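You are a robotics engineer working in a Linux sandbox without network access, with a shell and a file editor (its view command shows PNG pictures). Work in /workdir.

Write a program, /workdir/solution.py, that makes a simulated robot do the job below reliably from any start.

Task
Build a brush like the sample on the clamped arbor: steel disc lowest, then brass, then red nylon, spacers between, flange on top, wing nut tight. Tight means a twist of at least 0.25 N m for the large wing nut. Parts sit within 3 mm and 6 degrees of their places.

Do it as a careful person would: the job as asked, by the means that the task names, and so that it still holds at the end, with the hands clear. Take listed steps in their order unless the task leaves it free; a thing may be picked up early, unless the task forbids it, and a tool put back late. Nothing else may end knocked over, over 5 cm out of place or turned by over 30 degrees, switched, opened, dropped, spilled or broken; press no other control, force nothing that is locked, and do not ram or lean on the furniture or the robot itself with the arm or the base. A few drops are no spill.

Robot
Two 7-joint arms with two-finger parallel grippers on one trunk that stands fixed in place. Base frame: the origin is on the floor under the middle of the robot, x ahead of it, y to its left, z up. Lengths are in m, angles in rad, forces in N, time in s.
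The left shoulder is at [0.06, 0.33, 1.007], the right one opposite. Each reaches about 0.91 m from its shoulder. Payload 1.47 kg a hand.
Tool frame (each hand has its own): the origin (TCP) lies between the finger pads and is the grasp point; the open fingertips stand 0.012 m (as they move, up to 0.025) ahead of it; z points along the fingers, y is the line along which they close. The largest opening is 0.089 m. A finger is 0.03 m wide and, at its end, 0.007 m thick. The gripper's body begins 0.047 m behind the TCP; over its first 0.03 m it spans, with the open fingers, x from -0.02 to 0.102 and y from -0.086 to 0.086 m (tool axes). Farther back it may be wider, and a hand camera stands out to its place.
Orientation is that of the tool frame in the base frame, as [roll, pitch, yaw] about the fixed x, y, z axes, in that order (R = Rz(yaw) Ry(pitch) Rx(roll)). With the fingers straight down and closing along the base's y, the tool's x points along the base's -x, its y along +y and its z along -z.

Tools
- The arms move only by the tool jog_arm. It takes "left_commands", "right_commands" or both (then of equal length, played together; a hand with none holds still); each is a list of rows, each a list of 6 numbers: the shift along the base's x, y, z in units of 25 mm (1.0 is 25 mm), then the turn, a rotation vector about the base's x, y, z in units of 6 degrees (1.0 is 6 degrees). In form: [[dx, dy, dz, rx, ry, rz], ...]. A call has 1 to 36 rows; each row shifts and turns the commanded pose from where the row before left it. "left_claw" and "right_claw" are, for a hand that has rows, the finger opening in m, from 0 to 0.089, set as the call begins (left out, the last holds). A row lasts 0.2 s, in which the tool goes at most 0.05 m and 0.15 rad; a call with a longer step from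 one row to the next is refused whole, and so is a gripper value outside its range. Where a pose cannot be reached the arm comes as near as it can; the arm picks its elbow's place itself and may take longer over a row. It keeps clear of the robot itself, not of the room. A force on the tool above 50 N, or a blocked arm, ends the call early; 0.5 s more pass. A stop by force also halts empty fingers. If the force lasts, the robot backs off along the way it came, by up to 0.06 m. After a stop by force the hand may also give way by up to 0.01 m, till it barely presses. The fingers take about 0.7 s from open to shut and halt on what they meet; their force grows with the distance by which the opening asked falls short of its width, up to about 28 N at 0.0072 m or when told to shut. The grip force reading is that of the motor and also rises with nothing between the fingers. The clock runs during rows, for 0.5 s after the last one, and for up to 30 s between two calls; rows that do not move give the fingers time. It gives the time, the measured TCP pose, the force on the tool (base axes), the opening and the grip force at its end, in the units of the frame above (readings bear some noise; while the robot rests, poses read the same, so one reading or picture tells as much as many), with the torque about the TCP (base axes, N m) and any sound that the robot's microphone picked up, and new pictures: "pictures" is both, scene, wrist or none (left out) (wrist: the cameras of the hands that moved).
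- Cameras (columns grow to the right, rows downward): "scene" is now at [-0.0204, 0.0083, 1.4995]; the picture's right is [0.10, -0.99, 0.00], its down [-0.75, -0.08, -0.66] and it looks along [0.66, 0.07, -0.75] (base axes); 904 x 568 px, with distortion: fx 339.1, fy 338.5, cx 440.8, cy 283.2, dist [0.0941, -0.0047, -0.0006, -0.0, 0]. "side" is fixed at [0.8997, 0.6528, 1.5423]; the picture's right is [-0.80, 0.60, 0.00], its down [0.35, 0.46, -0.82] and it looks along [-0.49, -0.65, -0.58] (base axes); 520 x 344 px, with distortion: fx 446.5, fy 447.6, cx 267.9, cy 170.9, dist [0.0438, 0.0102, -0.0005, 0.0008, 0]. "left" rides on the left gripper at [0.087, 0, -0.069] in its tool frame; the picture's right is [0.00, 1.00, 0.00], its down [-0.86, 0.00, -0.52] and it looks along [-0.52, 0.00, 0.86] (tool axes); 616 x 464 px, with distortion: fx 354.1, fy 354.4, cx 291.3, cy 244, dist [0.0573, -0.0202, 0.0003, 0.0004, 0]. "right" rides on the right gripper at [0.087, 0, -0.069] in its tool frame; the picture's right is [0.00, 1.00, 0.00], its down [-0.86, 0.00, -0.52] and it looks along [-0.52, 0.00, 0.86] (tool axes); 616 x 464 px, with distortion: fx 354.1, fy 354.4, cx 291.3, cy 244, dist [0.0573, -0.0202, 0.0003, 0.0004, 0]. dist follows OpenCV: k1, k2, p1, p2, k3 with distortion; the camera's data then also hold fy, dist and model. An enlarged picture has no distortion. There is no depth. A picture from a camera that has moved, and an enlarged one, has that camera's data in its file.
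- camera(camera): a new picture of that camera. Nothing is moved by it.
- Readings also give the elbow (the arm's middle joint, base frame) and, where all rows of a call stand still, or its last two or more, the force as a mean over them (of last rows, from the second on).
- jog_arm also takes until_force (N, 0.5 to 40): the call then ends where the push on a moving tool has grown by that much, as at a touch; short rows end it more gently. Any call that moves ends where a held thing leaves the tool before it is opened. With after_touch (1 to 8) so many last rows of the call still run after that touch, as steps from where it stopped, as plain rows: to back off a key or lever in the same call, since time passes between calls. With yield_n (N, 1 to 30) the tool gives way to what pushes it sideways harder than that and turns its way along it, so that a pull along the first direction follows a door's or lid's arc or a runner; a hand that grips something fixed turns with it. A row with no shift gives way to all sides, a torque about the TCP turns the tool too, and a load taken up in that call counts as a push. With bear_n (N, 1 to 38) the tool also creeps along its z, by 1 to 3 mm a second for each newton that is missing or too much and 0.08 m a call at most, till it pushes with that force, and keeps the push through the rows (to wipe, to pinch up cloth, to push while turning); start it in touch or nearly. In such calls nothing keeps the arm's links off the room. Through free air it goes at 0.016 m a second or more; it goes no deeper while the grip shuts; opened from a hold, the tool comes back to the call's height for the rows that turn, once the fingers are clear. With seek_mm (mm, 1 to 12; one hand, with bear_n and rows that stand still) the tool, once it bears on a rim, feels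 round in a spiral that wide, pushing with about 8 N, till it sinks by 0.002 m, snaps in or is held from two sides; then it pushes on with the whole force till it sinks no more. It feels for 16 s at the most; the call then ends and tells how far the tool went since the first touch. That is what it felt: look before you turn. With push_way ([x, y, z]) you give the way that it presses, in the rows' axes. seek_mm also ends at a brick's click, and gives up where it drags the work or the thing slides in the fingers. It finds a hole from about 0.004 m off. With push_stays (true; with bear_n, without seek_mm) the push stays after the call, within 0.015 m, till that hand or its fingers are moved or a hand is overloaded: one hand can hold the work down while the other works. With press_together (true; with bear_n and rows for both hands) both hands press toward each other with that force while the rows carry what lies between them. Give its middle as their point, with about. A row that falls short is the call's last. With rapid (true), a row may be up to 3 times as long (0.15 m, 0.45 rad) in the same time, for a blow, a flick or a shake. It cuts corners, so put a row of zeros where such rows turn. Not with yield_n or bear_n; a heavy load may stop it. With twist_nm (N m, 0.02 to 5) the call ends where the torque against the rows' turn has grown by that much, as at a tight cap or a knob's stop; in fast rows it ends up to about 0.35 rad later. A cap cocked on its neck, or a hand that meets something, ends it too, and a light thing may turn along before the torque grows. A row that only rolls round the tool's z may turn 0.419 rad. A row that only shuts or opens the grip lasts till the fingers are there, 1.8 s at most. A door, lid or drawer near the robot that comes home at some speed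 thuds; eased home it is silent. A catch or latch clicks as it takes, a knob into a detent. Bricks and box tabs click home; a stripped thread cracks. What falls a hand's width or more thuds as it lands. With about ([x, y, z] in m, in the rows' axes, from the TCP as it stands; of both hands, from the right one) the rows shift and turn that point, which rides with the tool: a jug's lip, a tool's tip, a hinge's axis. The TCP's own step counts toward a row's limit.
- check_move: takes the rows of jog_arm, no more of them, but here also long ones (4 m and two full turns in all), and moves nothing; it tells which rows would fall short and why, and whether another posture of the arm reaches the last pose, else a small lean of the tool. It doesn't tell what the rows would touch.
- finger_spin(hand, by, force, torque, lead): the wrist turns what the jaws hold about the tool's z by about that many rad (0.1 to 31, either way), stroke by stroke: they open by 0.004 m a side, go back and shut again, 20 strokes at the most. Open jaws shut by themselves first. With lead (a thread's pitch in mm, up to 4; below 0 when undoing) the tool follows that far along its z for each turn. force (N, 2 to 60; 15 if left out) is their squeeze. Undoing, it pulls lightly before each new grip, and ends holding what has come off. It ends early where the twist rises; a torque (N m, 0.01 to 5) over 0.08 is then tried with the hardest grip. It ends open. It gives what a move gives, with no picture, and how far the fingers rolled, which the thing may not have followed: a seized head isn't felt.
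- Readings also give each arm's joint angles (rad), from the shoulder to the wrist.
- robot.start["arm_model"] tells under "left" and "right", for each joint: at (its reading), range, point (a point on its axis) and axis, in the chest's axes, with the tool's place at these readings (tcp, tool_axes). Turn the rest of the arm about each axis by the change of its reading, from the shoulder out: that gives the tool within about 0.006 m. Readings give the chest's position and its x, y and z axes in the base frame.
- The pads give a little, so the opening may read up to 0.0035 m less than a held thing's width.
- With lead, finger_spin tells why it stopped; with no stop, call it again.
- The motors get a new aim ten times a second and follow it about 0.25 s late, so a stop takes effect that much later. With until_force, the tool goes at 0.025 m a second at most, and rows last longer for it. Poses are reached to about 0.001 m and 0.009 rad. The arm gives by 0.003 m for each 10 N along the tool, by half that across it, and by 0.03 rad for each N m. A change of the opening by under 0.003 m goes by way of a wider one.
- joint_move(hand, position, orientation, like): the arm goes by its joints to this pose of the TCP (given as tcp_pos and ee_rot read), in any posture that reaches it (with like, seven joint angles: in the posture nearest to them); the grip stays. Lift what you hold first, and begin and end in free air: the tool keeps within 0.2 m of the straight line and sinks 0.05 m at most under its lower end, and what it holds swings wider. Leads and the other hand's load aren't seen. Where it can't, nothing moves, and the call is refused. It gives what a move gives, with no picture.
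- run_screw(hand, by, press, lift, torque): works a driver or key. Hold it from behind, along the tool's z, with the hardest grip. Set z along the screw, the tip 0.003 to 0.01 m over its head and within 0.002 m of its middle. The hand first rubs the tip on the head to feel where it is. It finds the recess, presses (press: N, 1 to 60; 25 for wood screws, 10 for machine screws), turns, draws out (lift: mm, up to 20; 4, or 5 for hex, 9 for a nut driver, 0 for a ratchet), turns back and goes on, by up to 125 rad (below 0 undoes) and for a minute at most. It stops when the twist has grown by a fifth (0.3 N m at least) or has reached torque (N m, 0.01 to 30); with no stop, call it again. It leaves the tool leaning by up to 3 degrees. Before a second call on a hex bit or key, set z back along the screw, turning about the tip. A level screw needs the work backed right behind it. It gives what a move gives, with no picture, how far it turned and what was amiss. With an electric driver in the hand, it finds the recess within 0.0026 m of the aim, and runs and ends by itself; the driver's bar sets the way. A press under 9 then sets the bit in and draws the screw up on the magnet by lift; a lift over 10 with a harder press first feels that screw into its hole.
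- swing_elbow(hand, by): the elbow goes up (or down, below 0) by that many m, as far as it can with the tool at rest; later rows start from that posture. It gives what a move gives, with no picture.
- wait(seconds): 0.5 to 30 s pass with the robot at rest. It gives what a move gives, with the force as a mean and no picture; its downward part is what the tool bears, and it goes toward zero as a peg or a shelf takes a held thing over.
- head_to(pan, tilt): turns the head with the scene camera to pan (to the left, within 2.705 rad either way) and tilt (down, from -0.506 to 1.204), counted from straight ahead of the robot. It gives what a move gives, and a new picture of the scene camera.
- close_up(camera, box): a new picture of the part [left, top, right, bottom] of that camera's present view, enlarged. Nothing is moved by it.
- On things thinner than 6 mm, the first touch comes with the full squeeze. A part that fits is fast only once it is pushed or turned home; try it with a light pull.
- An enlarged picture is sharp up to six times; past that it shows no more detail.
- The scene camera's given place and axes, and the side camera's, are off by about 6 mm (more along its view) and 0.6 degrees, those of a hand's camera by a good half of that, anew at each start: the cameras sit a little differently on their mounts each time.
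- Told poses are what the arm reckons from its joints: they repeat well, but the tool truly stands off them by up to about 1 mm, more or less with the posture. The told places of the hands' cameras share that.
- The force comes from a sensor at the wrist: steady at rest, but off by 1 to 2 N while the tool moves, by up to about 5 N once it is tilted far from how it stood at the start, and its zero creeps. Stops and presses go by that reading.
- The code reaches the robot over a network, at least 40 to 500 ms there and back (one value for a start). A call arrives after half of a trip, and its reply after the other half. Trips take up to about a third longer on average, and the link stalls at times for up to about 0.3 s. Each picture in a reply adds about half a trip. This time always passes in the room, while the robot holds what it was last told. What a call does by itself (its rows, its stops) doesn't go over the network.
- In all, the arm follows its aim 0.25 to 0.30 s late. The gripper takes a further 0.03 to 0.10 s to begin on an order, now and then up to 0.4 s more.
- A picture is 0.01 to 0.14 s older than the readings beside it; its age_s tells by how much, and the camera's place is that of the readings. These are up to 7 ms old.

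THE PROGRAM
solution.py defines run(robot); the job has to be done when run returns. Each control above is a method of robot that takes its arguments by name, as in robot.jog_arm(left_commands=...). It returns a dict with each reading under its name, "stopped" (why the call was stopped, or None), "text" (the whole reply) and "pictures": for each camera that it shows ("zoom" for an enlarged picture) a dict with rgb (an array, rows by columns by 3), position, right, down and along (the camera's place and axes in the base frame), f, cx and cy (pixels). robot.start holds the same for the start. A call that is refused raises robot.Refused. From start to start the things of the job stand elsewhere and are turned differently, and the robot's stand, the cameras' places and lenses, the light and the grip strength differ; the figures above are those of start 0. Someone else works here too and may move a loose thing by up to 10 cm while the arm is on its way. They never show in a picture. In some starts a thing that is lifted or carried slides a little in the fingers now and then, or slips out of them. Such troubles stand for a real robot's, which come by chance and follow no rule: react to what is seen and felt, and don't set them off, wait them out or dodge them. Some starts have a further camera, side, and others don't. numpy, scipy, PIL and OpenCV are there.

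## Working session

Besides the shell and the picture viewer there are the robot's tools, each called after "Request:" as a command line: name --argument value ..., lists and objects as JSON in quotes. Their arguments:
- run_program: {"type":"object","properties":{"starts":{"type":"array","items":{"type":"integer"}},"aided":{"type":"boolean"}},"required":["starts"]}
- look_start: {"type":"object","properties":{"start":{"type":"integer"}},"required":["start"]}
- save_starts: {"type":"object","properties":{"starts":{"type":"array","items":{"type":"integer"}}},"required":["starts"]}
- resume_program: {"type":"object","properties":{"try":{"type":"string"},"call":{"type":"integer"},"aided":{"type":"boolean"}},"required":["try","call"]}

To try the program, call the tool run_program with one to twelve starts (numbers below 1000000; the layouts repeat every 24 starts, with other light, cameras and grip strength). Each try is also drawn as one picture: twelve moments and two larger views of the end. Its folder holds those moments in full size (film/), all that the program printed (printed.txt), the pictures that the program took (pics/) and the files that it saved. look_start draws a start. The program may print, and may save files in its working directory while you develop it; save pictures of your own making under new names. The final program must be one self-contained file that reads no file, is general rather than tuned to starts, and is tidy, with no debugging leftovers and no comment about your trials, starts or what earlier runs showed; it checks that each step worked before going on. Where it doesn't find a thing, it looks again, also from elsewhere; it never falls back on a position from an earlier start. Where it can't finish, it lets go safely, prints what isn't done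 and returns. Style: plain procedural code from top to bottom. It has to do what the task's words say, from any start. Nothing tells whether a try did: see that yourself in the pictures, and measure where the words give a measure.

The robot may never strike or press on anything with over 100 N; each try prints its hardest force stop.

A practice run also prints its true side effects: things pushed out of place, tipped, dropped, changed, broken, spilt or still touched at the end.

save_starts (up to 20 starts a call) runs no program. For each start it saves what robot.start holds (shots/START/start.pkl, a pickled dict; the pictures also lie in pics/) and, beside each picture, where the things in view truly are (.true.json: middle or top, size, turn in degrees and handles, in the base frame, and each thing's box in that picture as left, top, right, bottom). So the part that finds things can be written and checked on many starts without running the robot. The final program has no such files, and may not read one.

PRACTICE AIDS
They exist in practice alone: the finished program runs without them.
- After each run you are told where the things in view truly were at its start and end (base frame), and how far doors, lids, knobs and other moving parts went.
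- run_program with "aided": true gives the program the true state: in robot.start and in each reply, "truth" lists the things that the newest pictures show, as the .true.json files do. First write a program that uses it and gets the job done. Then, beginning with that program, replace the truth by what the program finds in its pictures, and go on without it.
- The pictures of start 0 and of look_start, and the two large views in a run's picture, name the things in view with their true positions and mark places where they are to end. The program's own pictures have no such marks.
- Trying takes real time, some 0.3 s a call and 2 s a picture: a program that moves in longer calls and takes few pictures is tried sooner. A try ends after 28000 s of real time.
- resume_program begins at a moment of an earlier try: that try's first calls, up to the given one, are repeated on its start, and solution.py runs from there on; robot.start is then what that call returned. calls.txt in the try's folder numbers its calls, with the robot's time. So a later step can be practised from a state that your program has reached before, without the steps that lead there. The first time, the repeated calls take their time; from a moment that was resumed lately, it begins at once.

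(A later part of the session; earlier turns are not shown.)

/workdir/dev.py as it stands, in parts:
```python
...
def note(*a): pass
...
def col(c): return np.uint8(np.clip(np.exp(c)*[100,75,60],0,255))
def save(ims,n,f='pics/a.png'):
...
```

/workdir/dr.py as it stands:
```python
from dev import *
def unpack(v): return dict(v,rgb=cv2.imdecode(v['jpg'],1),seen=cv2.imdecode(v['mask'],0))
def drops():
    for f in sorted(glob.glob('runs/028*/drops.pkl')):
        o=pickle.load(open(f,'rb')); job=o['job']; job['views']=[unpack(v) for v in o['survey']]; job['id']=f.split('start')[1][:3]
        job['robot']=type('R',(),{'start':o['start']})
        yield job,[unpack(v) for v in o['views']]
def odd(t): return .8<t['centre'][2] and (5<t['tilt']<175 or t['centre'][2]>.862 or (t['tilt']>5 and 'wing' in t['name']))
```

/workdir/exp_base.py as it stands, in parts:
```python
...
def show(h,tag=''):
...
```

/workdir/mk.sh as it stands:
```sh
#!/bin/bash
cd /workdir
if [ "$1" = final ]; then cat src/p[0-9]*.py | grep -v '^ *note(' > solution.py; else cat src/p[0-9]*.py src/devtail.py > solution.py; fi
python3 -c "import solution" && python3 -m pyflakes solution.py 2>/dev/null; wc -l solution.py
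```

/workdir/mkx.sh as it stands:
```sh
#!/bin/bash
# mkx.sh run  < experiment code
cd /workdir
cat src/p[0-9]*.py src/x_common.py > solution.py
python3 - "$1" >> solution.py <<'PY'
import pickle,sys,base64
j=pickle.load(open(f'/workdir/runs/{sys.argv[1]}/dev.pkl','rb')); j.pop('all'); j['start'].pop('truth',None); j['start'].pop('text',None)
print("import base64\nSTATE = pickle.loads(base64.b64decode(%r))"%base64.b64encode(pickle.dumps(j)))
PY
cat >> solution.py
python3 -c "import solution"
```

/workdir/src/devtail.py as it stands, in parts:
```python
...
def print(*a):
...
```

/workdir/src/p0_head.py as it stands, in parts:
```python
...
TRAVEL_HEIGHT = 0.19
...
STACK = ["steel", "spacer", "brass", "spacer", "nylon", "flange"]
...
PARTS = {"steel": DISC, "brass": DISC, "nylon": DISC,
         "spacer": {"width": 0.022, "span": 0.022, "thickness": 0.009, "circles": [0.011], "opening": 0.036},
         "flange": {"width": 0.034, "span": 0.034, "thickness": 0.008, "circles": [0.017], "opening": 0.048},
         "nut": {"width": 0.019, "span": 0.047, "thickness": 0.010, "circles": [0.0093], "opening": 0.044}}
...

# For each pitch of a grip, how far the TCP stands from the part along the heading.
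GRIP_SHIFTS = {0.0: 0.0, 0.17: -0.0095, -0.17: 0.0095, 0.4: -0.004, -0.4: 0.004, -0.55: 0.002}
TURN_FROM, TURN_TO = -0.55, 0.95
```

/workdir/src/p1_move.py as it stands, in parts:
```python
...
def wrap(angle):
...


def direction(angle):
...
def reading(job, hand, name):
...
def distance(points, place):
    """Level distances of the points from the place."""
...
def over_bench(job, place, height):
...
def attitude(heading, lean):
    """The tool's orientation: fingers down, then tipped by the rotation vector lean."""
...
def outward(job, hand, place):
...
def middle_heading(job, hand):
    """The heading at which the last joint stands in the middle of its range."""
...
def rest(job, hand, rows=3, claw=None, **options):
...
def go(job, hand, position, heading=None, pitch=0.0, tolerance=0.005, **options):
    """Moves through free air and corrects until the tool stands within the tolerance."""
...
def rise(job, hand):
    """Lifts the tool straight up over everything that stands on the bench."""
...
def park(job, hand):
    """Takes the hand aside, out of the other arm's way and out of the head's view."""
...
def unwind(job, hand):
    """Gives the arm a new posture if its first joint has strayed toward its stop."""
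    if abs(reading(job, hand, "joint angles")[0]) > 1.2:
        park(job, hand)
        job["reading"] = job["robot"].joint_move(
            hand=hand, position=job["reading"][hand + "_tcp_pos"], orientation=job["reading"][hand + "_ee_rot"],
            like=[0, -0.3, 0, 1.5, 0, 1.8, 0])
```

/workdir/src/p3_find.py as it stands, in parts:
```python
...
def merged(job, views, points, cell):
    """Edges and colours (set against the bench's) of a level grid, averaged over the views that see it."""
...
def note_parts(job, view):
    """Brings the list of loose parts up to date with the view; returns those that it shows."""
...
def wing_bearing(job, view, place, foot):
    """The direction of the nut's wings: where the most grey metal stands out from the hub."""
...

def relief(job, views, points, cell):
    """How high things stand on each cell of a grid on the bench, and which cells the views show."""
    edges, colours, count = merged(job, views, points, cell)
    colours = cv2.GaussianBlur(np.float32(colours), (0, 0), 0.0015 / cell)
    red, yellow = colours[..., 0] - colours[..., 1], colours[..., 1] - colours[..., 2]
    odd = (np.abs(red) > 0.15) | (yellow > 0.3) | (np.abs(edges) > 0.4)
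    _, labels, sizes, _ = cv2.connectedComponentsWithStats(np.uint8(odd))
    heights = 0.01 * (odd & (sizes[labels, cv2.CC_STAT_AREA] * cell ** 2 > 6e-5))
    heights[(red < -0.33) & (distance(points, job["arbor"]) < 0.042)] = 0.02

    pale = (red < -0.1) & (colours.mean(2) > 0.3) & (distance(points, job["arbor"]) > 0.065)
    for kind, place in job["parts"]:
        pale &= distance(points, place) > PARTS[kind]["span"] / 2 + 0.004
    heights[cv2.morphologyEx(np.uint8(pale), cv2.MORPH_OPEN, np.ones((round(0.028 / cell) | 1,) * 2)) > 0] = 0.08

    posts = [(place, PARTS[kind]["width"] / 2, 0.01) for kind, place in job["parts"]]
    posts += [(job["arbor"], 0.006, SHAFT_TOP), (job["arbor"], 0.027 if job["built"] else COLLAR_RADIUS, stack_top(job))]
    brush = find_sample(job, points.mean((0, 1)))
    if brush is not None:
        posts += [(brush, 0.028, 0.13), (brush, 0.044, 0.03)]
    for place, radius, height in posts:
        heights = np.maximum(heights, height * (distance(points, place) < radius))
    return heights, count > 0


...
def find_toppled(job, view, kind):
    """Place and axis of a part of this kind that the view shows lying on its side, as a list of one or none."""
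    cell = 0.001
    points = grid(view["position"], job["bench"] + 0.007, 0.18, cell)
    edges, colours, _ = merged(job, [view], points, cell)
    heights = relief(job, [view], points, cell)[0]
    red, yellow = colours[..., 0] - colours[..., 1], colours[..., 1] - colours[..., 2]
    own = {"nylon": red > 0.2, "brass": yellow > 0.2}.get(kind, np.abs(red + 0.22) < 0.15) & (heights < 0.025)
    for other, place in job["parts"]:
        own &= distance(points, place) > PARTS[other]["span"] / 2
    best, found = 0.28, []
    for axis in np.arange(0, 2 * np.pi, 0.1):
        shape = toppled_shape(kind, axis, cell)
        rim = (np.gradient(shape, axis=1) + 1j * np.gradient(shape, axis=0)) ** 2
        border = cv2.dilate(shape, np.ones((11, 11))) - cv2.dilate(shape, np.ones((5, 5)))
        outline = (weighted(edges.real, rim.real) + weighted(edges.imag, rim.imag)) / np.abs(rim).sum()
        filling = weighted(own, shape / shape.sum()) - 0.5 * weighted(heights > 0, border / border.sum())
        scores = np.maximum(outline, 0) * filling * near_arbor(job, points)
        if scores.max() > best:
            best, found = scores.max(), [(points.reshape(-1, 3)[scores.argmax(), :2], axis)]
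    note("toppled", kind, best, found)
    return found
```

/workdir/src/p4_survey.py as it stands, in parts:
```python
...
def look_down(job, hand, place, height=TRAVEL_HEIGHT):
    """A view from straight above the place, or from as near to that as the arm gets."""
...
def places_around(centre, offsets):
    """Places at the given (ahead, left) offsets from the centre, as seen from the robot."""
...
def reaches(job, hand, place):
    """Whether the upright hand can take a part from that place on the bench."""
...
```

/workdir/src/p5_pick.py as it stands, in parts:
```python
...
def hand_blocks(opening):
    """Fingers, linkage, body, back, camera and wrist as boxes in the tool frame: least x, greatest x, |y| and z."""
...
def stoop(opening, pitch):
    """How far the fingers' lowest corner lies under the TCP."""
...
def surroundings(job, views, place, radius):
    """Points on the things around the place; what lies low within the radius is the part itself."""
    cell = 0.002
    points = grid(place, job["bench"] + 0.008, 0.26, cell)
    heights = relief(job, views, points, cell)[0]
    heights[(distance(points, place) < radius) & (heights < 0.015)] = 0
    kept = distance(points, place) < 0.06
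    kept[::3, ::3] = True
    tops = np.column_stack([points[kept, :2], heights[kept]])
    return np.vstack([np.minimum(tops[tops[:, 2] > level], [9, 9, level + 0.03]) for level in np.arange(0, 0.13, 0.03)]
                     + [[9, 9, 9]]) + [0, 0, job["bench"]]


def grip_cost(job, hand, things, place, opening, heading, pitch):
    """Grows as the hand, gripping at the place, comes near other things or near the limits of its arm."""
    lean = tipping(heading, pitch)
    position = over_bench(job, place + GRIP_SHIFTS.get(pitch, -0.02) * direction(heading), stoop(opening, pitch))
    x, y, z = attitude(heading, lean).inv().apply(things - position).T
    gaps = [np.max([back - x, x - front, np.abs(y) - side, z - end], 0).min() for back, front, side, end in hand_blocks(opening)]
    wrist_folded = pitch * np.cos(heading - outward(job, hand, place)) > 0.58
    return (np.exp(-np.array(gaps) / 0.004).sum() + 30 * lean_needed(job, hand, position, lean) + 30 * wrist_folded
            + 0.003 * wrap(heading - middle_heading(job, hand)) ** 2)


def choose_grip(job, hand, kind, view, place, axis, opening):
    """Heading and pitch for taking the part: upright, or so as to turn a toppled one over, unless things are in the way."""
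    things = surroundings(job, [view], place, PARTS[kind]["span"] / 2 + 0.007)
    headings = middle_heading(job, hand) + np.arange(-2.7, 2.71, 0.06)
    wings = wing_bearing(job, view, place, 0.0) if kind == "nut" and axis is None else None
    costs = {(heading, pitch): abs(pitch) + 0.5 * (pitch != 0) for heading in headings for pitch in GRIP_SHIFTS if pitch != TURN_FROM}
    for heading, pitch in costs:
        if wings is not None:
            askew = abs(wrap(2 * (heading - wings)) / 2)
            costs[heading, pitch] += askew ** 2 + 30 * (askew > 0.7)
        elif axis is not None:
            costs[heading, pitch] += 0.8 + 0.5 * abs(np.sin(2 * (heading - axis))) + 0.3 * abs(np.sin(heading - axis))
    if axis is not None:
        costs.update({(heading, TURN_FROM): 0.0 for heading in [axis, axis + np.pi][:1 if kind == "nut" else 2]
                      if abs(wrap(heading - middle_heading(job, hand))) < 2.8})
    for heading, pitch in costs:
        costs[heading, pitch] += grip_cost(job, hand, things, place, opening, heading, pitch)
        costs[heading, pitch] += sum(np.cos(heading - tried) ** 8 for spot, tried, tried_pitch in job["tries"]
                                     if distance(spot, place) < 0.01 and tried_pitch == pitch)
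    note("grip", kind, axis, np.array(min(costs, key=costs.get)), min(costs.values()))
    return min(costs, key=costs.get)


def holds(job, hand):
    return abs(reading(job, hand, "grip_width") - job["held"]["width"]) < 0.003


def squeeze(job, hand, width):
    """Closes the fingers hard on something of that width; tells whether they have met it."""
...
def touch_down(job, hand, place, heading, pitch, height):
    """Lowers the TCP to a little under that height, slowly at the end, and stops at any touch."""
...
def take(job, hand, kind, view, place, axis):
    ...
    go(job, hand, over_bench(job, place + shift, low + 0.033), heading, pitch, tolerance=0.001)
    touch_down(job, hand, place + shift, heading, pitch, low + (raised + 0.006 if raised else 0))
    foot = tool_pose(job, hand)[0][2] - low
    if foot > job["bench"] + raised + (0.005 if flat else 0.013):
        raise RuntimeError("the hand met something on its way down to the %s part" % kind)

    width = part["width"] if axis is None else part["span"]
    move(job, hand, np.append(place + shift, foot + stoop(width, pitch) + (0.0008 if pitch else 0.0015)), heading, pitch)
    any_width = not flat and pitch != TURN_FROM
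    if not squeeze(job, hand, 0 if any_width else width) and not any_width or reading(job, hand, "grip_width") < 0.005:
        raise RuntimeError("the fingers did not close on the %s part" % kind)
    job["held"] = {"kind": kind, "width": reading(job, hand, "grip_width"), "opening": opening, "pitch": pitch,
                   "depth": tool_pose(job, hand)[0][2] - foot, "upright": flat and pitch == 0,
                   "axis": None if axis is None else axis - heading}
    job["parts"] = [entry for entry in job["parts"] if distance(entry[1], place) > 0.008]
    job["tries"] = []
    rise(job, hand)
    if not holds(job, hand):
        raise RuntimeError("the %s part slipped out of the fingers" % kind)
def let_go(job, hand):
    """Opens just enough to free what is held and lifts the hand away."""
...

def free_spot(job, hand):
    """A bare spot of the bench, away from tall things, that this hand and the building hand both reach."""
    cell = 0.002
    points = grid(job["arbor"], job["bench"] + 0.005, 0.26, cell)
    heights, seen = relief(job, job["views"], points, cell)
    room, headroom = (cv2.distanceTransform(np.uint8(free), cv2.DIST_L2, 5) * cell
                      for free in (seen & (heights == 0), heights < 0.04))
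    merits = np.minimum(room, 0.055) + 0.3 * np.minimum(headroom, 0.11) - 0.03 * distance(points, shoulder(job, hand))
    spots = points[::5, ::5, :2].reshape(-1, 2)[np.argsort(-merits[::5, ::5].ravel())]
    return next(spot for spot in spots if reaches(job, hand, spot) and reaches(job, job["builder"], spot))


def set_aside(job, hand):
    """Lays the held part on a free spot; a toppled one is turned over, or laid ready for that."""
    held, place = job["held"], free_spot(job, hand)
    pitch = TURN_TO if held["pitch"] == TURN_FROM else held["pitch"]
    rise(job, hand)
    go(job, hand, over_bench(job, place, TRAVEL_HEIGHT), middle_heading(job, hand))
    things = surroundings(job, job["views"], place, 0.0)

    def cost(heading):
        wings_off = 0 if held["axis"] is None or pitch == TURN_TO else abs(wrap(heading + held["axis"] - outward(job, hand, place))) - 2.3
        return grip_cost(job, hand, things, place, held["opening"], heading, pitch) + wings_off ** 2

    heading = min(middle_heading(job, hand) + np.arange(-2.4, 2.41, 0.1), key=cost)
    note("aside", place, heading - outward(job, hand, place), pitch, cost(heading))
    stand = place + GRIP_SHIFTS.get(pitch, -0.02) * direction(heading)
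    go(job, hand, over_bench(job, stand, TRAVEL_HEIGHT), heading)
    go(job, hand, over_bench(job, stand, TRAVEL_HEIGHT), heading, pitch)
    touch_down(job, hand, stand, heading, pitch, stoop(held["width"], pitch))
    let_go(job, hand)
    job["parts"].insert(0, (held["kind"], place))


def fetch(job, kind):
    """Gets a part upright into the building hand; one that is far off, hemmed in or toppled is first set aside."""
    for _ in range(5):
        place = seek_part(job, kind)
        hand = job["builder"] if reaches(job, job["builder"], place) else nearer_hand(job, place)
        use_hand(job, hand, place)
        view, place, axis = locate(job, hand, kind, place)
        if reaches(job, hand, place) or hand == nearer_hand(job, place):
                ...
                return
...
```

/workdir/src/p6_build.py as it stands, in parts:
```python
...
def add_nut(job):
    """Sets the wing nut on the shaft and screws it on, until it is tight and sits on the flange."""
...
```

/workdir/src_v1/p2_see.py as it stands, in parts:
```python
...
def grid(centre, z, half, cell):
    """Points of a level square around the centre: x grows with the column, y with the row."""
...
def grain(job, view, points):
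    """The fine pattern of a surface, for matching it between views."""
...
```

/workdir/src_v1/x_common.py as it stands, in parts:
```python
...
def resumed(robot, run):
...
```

View /workdir/pics/a.png

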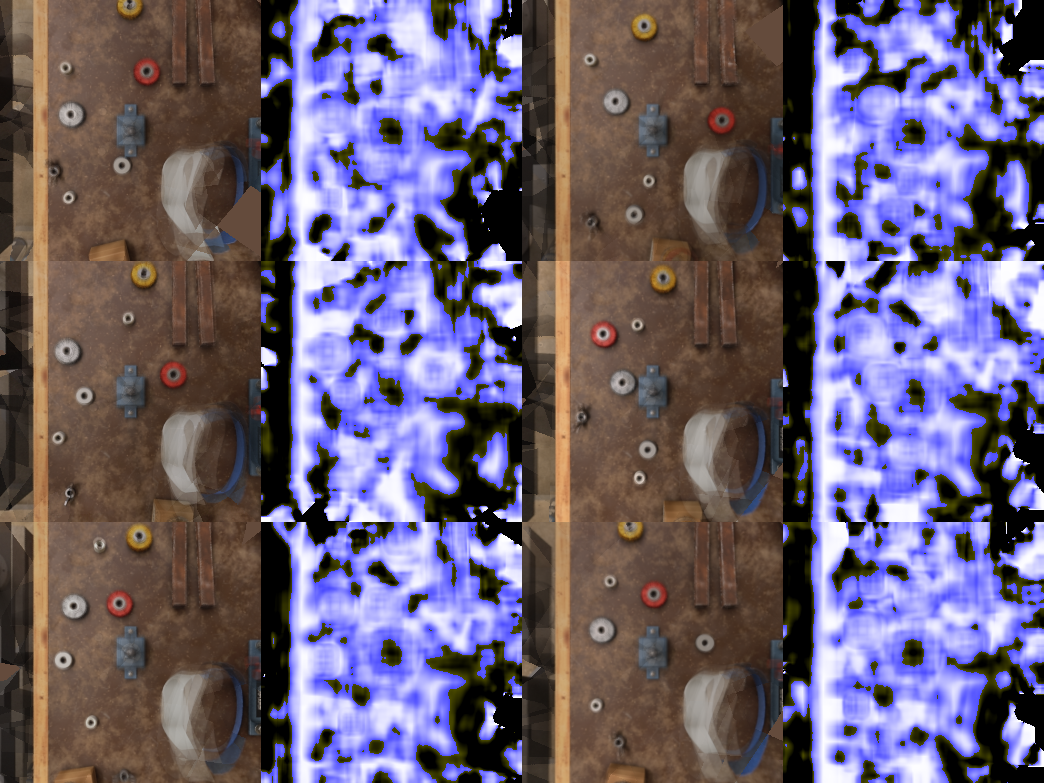

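```bash
cd /workdir && python3 - <<'EOF'
import re
def sub(f,a,b):
    s=open(f).read(); assert s.count(a)==1,(f,a,s.count(a)); open(f,'w').write(s.replace(a,b))
sub('src/p0_head.py','''# For each pitch of a grip, how far the TCP stands from the part along the heading.
GRIP_SHIFTS = {0.0: 0.0, 0.17: -0.0095, -0.17: 0.0095, 0.4: -0.004, -0.4: 0.004, -0.55: 0.002}
TURN_FROM, TURN_TO = -0.55, 0.95
''','''# The pitches of the hand for plain grips, and those between which it turns a toppled part over.
PITCHES, TURN_FROM, TURN_TO = (0.0, 0.17, -0.17, 0.4, -0.4), -0.55, 0.95
# For each pitch, how far the TCP stands from the part along the heading.
GRIP_SHIFTS = {0.0: 0.0, 0.17: -0.0095, -0.17: 0.0095, 0.4: -0.004, -0.4: 0.004, TURN_FROM: 0.002, TURN_TO: -0.02}
''')
sub('src/p1_move.py','''        job["reading"] = job["robot"].joint_move(
            hand=hand, position=job["reading"][hand + "_tcp_pos"], orientation=job["reading"][hand + "_ee_rot"],
            like=[0, -0.3, 0, 1.5, 0, 1.8, 0])
''','''        try:
            job["reading"] = job["robot"].joint_move(
                hand=hand, position=job["reading"][hand + "_tcp_pos"], orientation=job["reading"][hand + "_ee_rot"],
                like=[0, -0.3, 0, 1.5, 0, 1.8, 0])
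        except job["robot"].Refused as refusal:
            print("The %s arm keeps its posture: %s" % (hand, refusal))
''')
sub('src/p3_find.py','''def relief(job, views, points, cell):
    """How high things stand on each cell of a grid on the bench, and which cells the views show."""
    edges, colours, count = merged(job, views, points, cell)
''','''def on_bench(job, points):
    """Which points of a grid at the bench's height lie on its top: there, all views show the same grain."""
    patterns, seen = np.swapaxes([grain(job, view, points) for view in job["views"]], 0, 1)
    power = (patterns ** 2).sum(0)
    return cv2.blur(patterns.sum(0) ** 2 - power, (21, 21)) > 0.2 * cv2.blur(power * (seen.sum(0) - 1), (21, 21)) + 1e-6


def relief(job, views, points, cell):
    """How high things stand on each cell of a grid on the bench."""
    edges, colours, _ = merged(job, views, points, cell)
''')
sub('src/p3_find.py','    return heights, count > 0\n','    return heights\n')
sub('src/p3_find.py','relief(job, [view], points, cell)[0]','relief(job, [view], points, cell)')
f='src/p5_pick.py'
sub(f,'relief(job, views, points, cell)[0]','relief(job, views, points, cell)')
sub(f,'''    tops = np.column_stack([points[kept, :2], heights[kept]])
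    return np.vstack([np.minimum(tops[tops[:, 2] > level], [9, 9, level + 0.03]) for level in np.arange(0, 0.13, 0.03)]
                     + [[9, 9, 9]]) + [0, 0, job["bench"]]
''','''    places, heights = points[kept, :2], heights[kept]
    return np.vstack([np.column_stack([places, job["bench"] + np.minimum(heights, level + 0.03)])[heights > level]
                      for level in np.arange(0, 0.13, 0.03)])
''')
sub(f,'''place + GRIP_SHIFTS.get(pitch, -0.02) * direction(heading), stoop(opening, pitch))
    x, y, z = attitude(heading, lean).inv().apply(things - position).T
    gaps = [np.max([back - x, x - front, np.abs(y) - side, z - end], 0).min() for back, front, side, end in hand_blocks(opening)]
''','''place + GRIP_SHIFTS[pitch] * direction(heading), stoop(opening, pitch))
    x, y, z = ((things - position) @ attitude(heading, lean).as_matrix()).T
    gaps = [np.max([back - x, x - front, np.abs(y) - side, z - end], 0).min(initial=1)
            for back, front, side, end in hand_blocks(opening)]
''')
s=open(f).read()
a=s.index('def choose_grip'); b=s.index('def holds')
s=s[:a]+'''def choose_grip(job, hand, kind, view, place, axis, opening):
    """Heading and pitch for taking the part: upright, or so as to turn a toppled one over, where there is room."""
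    things = surroundings(job, [view], place, PARTS[kind]["span"] / 2 + 0.007)
    middle = middle_heading(job, hand)
    wings = wing_bearing(job, view, place, 0.0) if kind == "nut" and axis is None else None
    costs = {}
    for heading, pitch in itertools.product(middle + np.arange(-2.7, 2.71, 0.06), PITCHES):
        costs[heading, pitch] = abs(pitch) + 0.5 * (pitch != 0)
        if wings is not None:
            askew = abs(wrap(2 * (heading - wings)) / 2)
            costs[heading, pitch] += askew ** 2 + 30 * (askew > 0.7)
        elif axis is not None:
            costs[heading, pitch] += 0.8 + 0.5 * abs(np.sin(2 * (heading - axis))) + 0.3 * abs(np.sin(heading - axis))
    if axis is not None:
        for heading in [axis] if kind == "nut" else [axis, axis + np.pi]:
            costs[heading, TURN_FROM] = 30 * (abs(wrap(heading - middle)) > 2.8)
    for heading, pitch in costs:
        costs[heading, pitch] += grip_cost(job, hand, things, place, opening, heading, pitch)
        costs[heading, pitch] += sum(np.cos(heading - tried) ** 8 for spot, tried, tried_pitch in job["tries"]
                                     if distance(spot, place) < 0.01 and tried_pitch == pitch)
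    note("grip", kind, axis, np.array(min(costs, key=costs.get)), min(costs.values()))
    return min(costs, key=costs.get)


'''+s[b:]
open(f,'w').write(s)
sub(f,'''    any_width = not flat and pitch != TURN_FROM
    if not squeeze(job, hand, 0 if any_width else width) and not any_width or reading(job, hand, "grip_width") < 0.005:
        raise''','''    if flat or pitch == TURN_FROM:
        gripped = squeeze(job, hand, width)
    else:
        rest(job, hand, 1, claw=0)
        gripped = reading(job, hand, "grip_width") > 0.005
    if not gripped:
        raise''')
s=open(f).read()
a=s.index('def free_spot'); b=s.index('def fetch')
s=s[:a]+'''def free_spot(job, hand):
    """A bare spot of the bench, away from tall things, that this hand and the building hand both reach."""
    cell = 0.002
    points = grid(job["arbor"], job["bench"], 0.3, cell)
    heights = relief(job, job["views"], points, cell)
    bare = (heights == 0) & on_bench(job, points) & (distance(points, job["arbor"]) < 0.3)
    room, headroom = (cv2.distanceTransform(np.uint8(free), cv2.DIST_L2, 5) * cell for free in (bare, heights < 0.04))
    merits = np.minimum(room, 0.05) + 0.3 * np.minimum(headroom, 0.11) - 0.05 * distance(points, job["arbor"])
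    spots = points[::4, ::4, :2].reshape(-1, 2)[np.argsort(-merits[::4, ::4].ravel())]
    return next(spot for spot in spots if reaches(job, hand, spot) and reaches(job, job["builder"], spot))


def set_aside(job, hand):
    """Lays the held part on a free spot; a toppled one is turned over, or laid ready for that."""
    held, place = job["held"], free_spot(job, hand)
    pitch = TURN_TO if held["pitch"] == TURN_FROM else held["pitch"]
    rise(job, hand)
    go(job, hand, over_bench(job, place, TRAVEL_HEIGHT), middle_heading(job, hand))
    things = surroundings(job, job["views"], place, 0.0)
    headings = middle_heading(job, hand) + np.arange(-2.4, 2.41, 0.1)
    costs = np.array([grip_cost(job, hand, things, place, held["opening"], heading, pitch) for heading in headings])
    if held["axis"] is not None and pitch != TURN_TO:
        costs += (np.abs(wrap(headings + held["axis"] - outward(job, hand, place))) - 2.3) ** 2
    heading = headings[costs.argmin()]
    note("aside", place, heading - outward(job, hand, place), pitch, costs.min())
    stand = place + GRIP_SHIFTS[pitch] * direction(heading)
    go(job, hand, over_bench(job, stand, TRAVEL_HEIGHT), heading)
    go(job, hand, over_bench(job, stand, TRAVEL_HEIGHT), heading, pitch)
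    touch_down(job, hand, stand, heading, pitch, stoop(held["width"], pitch))
    let_go(job, hand)
    job["parts"].insert(0, (held["kind"], place))


'''+s[b:]
open(f,'w').write(s)
EOF
./mk.sh && cat > t6.py <<'EOF'
from dr import *
ims=[];done=set()
for job,V in drops():
  for extra in (0,1):
    job['tries']=[]; job['parts']=[]
    if extra: job['views']+=V[:12]
    for v in job['views']: note_parts(job,v)
    P=grid(job['arbor'],job['bench'],.3,.002); H=relief(job,job['views'],P,.002)
    im=col(merged(job,job['views'],P,.002)[1])
    for lo,c in ((.005,(0,255,0)),(.015,(0,255,255)),(.04,(255,0,255)),(.1,(255,255,255))):
        cv2.drawContours(im,cv2.findContours(np.uint8(H>lo),cv2.RETR_LIST,cv2.CHAIN_APPROX_NONE)[0],-1,c,1)
    im[~on_bench(job,P)]//=3
    for h,c in (('left',(255,255,0)),('right',(255,0,0))):
        t0=time.time();s=(free_spot(job,h)-P[0,0,:2])/.002; cv2.circle(im,(int(s[0]),int(s[1])),13+(h=='left'),c,1); print(job['builder'],round(time.time()-t0,2),end=' ')
    ims.append(im[::-1])
save(ims,4)
EOF
python3 t6.py
```

```text
1097 solution.py
left 0.27 left 0.27 left 0.57 left 0.58 right 0.28 right 0.28 right 0.57 right 0.56 right 0.28 right 0.28 right 0.59 right 0.64 left 0.28 left 0.28 left 0.6 left 0.61 left 0.29 left 0.28 left 0.6 left 0.61 left 0.28 left 0.29 left 0.59 left 0.58 
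```

View /workdir/pics/a.png

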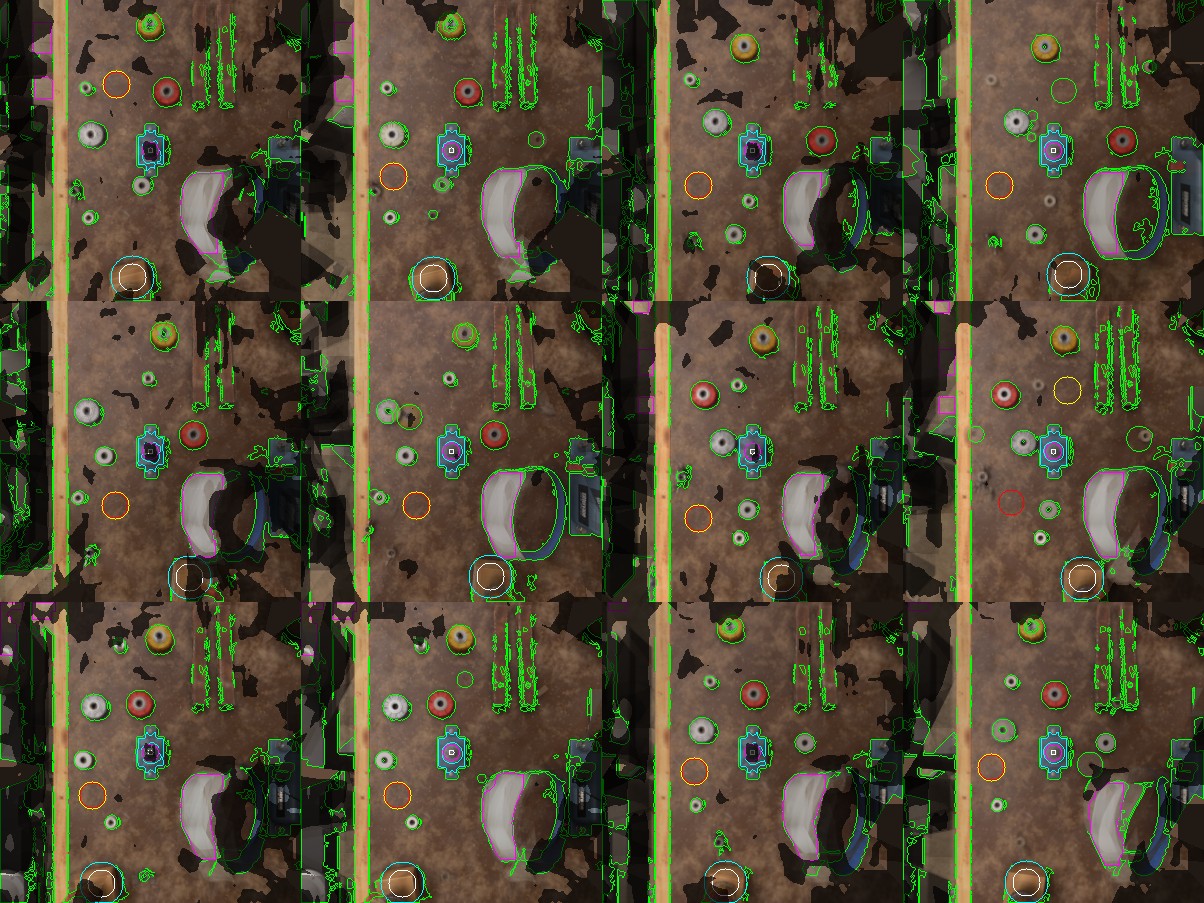

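```bash
cd /workdir && cat > xnut.txt <<'EOF'
def note(*a): print(*a)
def run(robot):
    job=resumed(robot,""); h=job["builder"]
    job.update(tries=[],hand=h,bench=job["bench_for"][h],parts=[],built=list(STACK))
    rise(job,h)
    for p in places_around(job["arbor"],[(0,-.14),(0,0),(0,.14)]): look_down(job,h,p,.28)
    try: add_nut(job)
    except Exception as e:
        import traceback; traceback.print_exc(file=__import__("sys").stdout)
    park(job,h)
EOF
./mkx.sh 022_start160 < xnut.txt; sed -n 210,216p runs/022_start160/calls.txt | cut -c1-150
```

```text
210 464.3 s jog_arm
211 468.0 s jog_arm
212 469.7 s jog_arm
213 474.0 s jog_arm
214 474.2 s camera
215 476.7 s jog_arm
216 476.9 s camera
```

Request:
resume_program --try "022_start160" --call 214 --aided true

```text
start 160: the program ran to its end; ended at 872 s after 165 calls; force stops 0; side effects: none; picture: runs/029_start160/film.png
truly, at the start (base frame, m): steel brush disc middle [0.41, 0.024, 0.855], turned -80.0 degrees; arbor spacer middle [0.465, -0.18, 0.854], turned -105.0 degrees; brass brush disc middle [0.498, 0.14, 0.855], turned -107.0 degrees; arbor spacer middle [0.359, 0.155, 0.854], turned -89.0 degrees; nylon brush disc middle [0.587, -0.036, 0.855], turned -54.0 degrees; clamping flange middle [0.42, -0.087, 0.854], turned -12.0 degrees; large wing nut middle [0.5, -0.288, 0.861], turned -80.0 degrees; mounted brush sample middle [0.425, -0.322, 0.915], turned -96.0 degrees; safety goggles middle [0.63, -0.17, 0.887], turned -90.0 degrees; steel bar middle [0.59, 0.13, 0.856], turned -90.0 degrees
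truly, at the end (base frame, m): steel brush disc middle [0.495, -0.06, 0.905], turned -66.0 degrees; brass brush disc middle [0.495, -0.06, 0.924], turned 141.0 degrees; nylon brush disc middle [0.495, -0.06, 0.943], turned -70.0 degrees; clamping flange middle [0.495, -0.06, 0.952], turned -164.0 degrees; large wing nut middle [0.495, -0.06, 0.967], turned -1.0 degrees; mounted brush sample middle [0.425, -0.322, 0.915], turned -96.0 degrees
truly, parts that move: wire wheel switch turns from 0 (shut) to 35 (open) degrees: -0 at the start, -0 to -0 on the way, -0 at the end; wire wheel turns from 0 (shut) to 360 (open) degrees: 0 at the start, 0 to 0 on the way, 0 at the end
toppled nut 0.38898840373465704 [(array([ 0.3835, -0.1015]), np.float64(2.9000000000000004))]
toppled nut 0.5109592555800232 [(array([ 0.3838, -0.1017]), np.float64(2.9000000000000004))]
grip nut 2.9000000000000004 [ 2.9  -0.55] 0.1387655394926767
Setback: the nut part slipped out of the fingers
toppled nut 0.46110206273835075 [(array([ 0.3698, -0.0983]), np.float64(2.8000000000000003))]
grip nut 2.8000000000000003 [ 2.8  -0.55] 0.12486060935366332
aside [0.4114 0.0479] -0.9654278487081027 0.95 0.01710411418547087
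grip nut None [1.469 0.   ] 0.0022780252060946907
close 0.0 [0.026  0.7261] 0.8214879
held nut [-0.6492  0.7771 16.7975] 0.30286494 26.800000000000047
tip nut -5.892166885260286
seat nut 0.10783311473971935
wings 34.37746770784939
felt 19.13783311473968
pressed 8.931090843663322 8.307833114739676
pressed 8.180374266201163 7.407833114739665
pressed 7.428701808533181 7.307833114739676
stroke 6.678462695900292 False
stroke 5.9284623156820455 False
stroke 5.178223273791985 False
stroke 4.428701216087086 False
stroke 3.679655341069246 False
stroke 2.928461157292145 False
stroke 2.1784612146874274 False
stroke 1.4284608344691807 False
stroke 0.6796517554936432 False
stroke -0.07106501207758409 True
twists [0.14 0.13 0.15 0.36 0.46 0.46 0.62]
wings 178.76283208081685
felt 10.037833114739685
```

View /workdir/runs/029_start160/film.png

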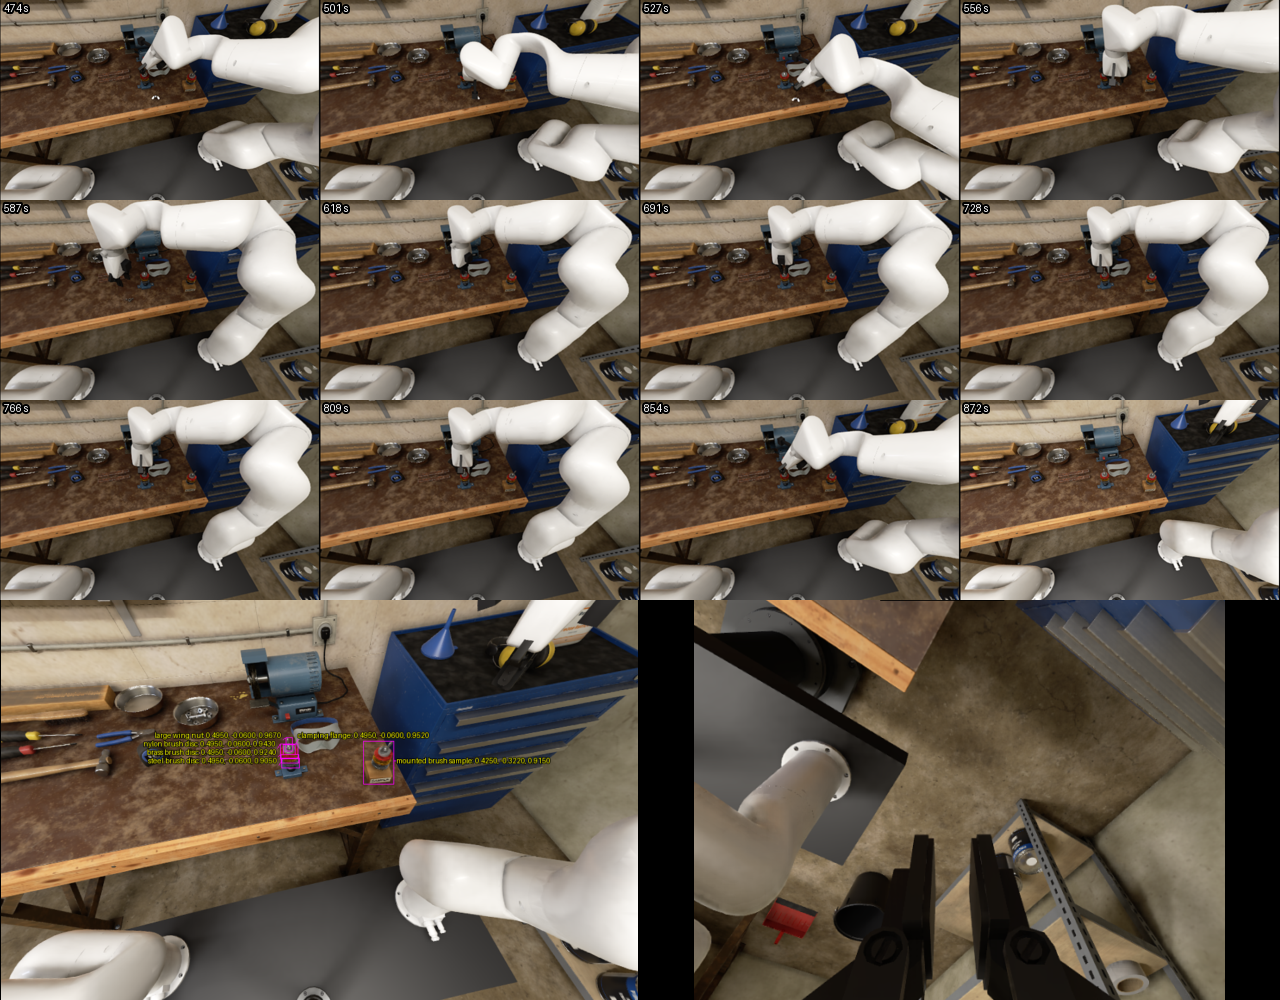

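```bash
cd /workdir && ./mkx.sh 020_start138 < xnut.txt; sed -n 296,304p runs/020_start138/calls.txt | cut -c1-150
```

```text
296 695.4 s jog_arm
297 696.8 s jog_arm
298 698.2 s jog_arm
299 699.6 s jog_arm
300 703.5 s jog_arm
301 705.3 s jog_arm
302 711.1 s jog_arm
303 711.3 s camera
304 714.2 s jog_arm
```

Request:
resume_program --try "020_start138" --call 301 --aided true

```text
start 138: the program ran to its end; ended at 1167 s after 179 calls; force stops 0; side effects: none; picture: runs/030_start138/film.png
truly, at the start (base frame, m): steel brush disc middle [0.614, 0.165, 0.855], turned -120.0 degrees; arbor spacer middle [0.564, -0.031, 0.854], turned -86.0 degrees; brass brush disc middle [0.691, 0.314, 0.855], turned -103.0 degrees; arbor spacer middle [0.584, 0.318, 0.854], turned -15.0 degrees; nylon brush disc middle [0.702, 0.194, 0.855], turned 75.0 degrees; clamping flange middle [0.685, -0.039, 0.854], turned -73.0 degrees; large wing nut middle [0.626, 0.049, 0.861], turned -96.0 degrees; mounted brush sample middle [0.695, -0.176, 0.915], turned -100.0 degrees
truly, at the end (base frame, m): steel brush disc middle [0.695, 0.09, 0.905], turned -116.0 degrees; brass brush disc middle [0.695, 0.09, 0.924], turned -169.0 degrees; nylon brush disc middle [0.695, 0.09, 0.943], turned 7.0 degrees; clamping flange middle [0.695, 0.09, 0.952], turned -120.0 degrees; large wing nut middle [0.695, 0.09, 0.967], turned 107.0 degrees
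truly, parts that move: wire wheel switch turns from 0 (shut) to 35 (open) degrees: -0 at the start, -0 to -0 on the way, -0 at the end
toppled nut 0.45971499243880337 [(array([0.6602, 0.0479]), np.float64(0.0))]
toppled nut 0.4613860749333804 [(array([0.6604, 0.0478]), np.float64(0.0))]
grip nut 0.0 [-2.686 -0.17 ] 2.469716695356902
Setback: the nut part slipped out of the fingers
toppled nut 0.4052543011104082 [(array([0.6548, 0.0013]), np.float64(4.800000000000001))]
toppled nut 0.4876232660254196 [(array([0.6543, 0.0012]), np.float64(4.800000000000001))]
grip nut 4.800000000000001 [-1.5061  0.    ] 0.9908876786281328
aside [0.6106 0.198 ] 2.296219646867794 0.0 0.01664161712686543
toppled nut 0.6089705455961205 [(array([0.6108, 0.2003]), np.float64(2.1))]
grip nut 2.1 [ 2.1  -0.55] 0.1075279457939323
aside [ 0.6346 -0.034 ] 1.4251929794035034 0.95 0.02517155072257856
grip nut None [-0.703  0.   ] 0.005649265330488144
close 0.0 [ 1.0074 -0.2396] 0.84637606
held nut [-0.5621  0.1412 16.3903] 0.29919 26.399999999999977
tip nut -6.526138313976193
seat nut -0.5261383139761877
wings 161.57409822689215
felt 18.20386168602381
pressed 8.018844064679481 8.273861686023814
pressed 7.268604372952014 5.973861686023846
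pressed 6.519319540140275 6.073861686023835
stroke 5.770034446471742 False
stroke 5.0219447302552735 False
stroke 4.272183029449053 False
stroke 3.5236124618817644 False
stroke 2.7748078349480316 False
stroke 2.0255244124161713 False
stroke 1.2762436558047818 False
stroke 0.5264849568965696 False
stroke -0.2227978953036891 False
stroke -0.5000000000000004 True
twists [0.21 0.19 0.23 0.23 0.28 0.27 0.34 0.34 0.37 0.42 0.51 0.5 ]
wings 106.57014989433311
felt 9.003861686023823
```

```bash
cd /workdir && ./mk.sh
```

```text
1097 solution.py
```

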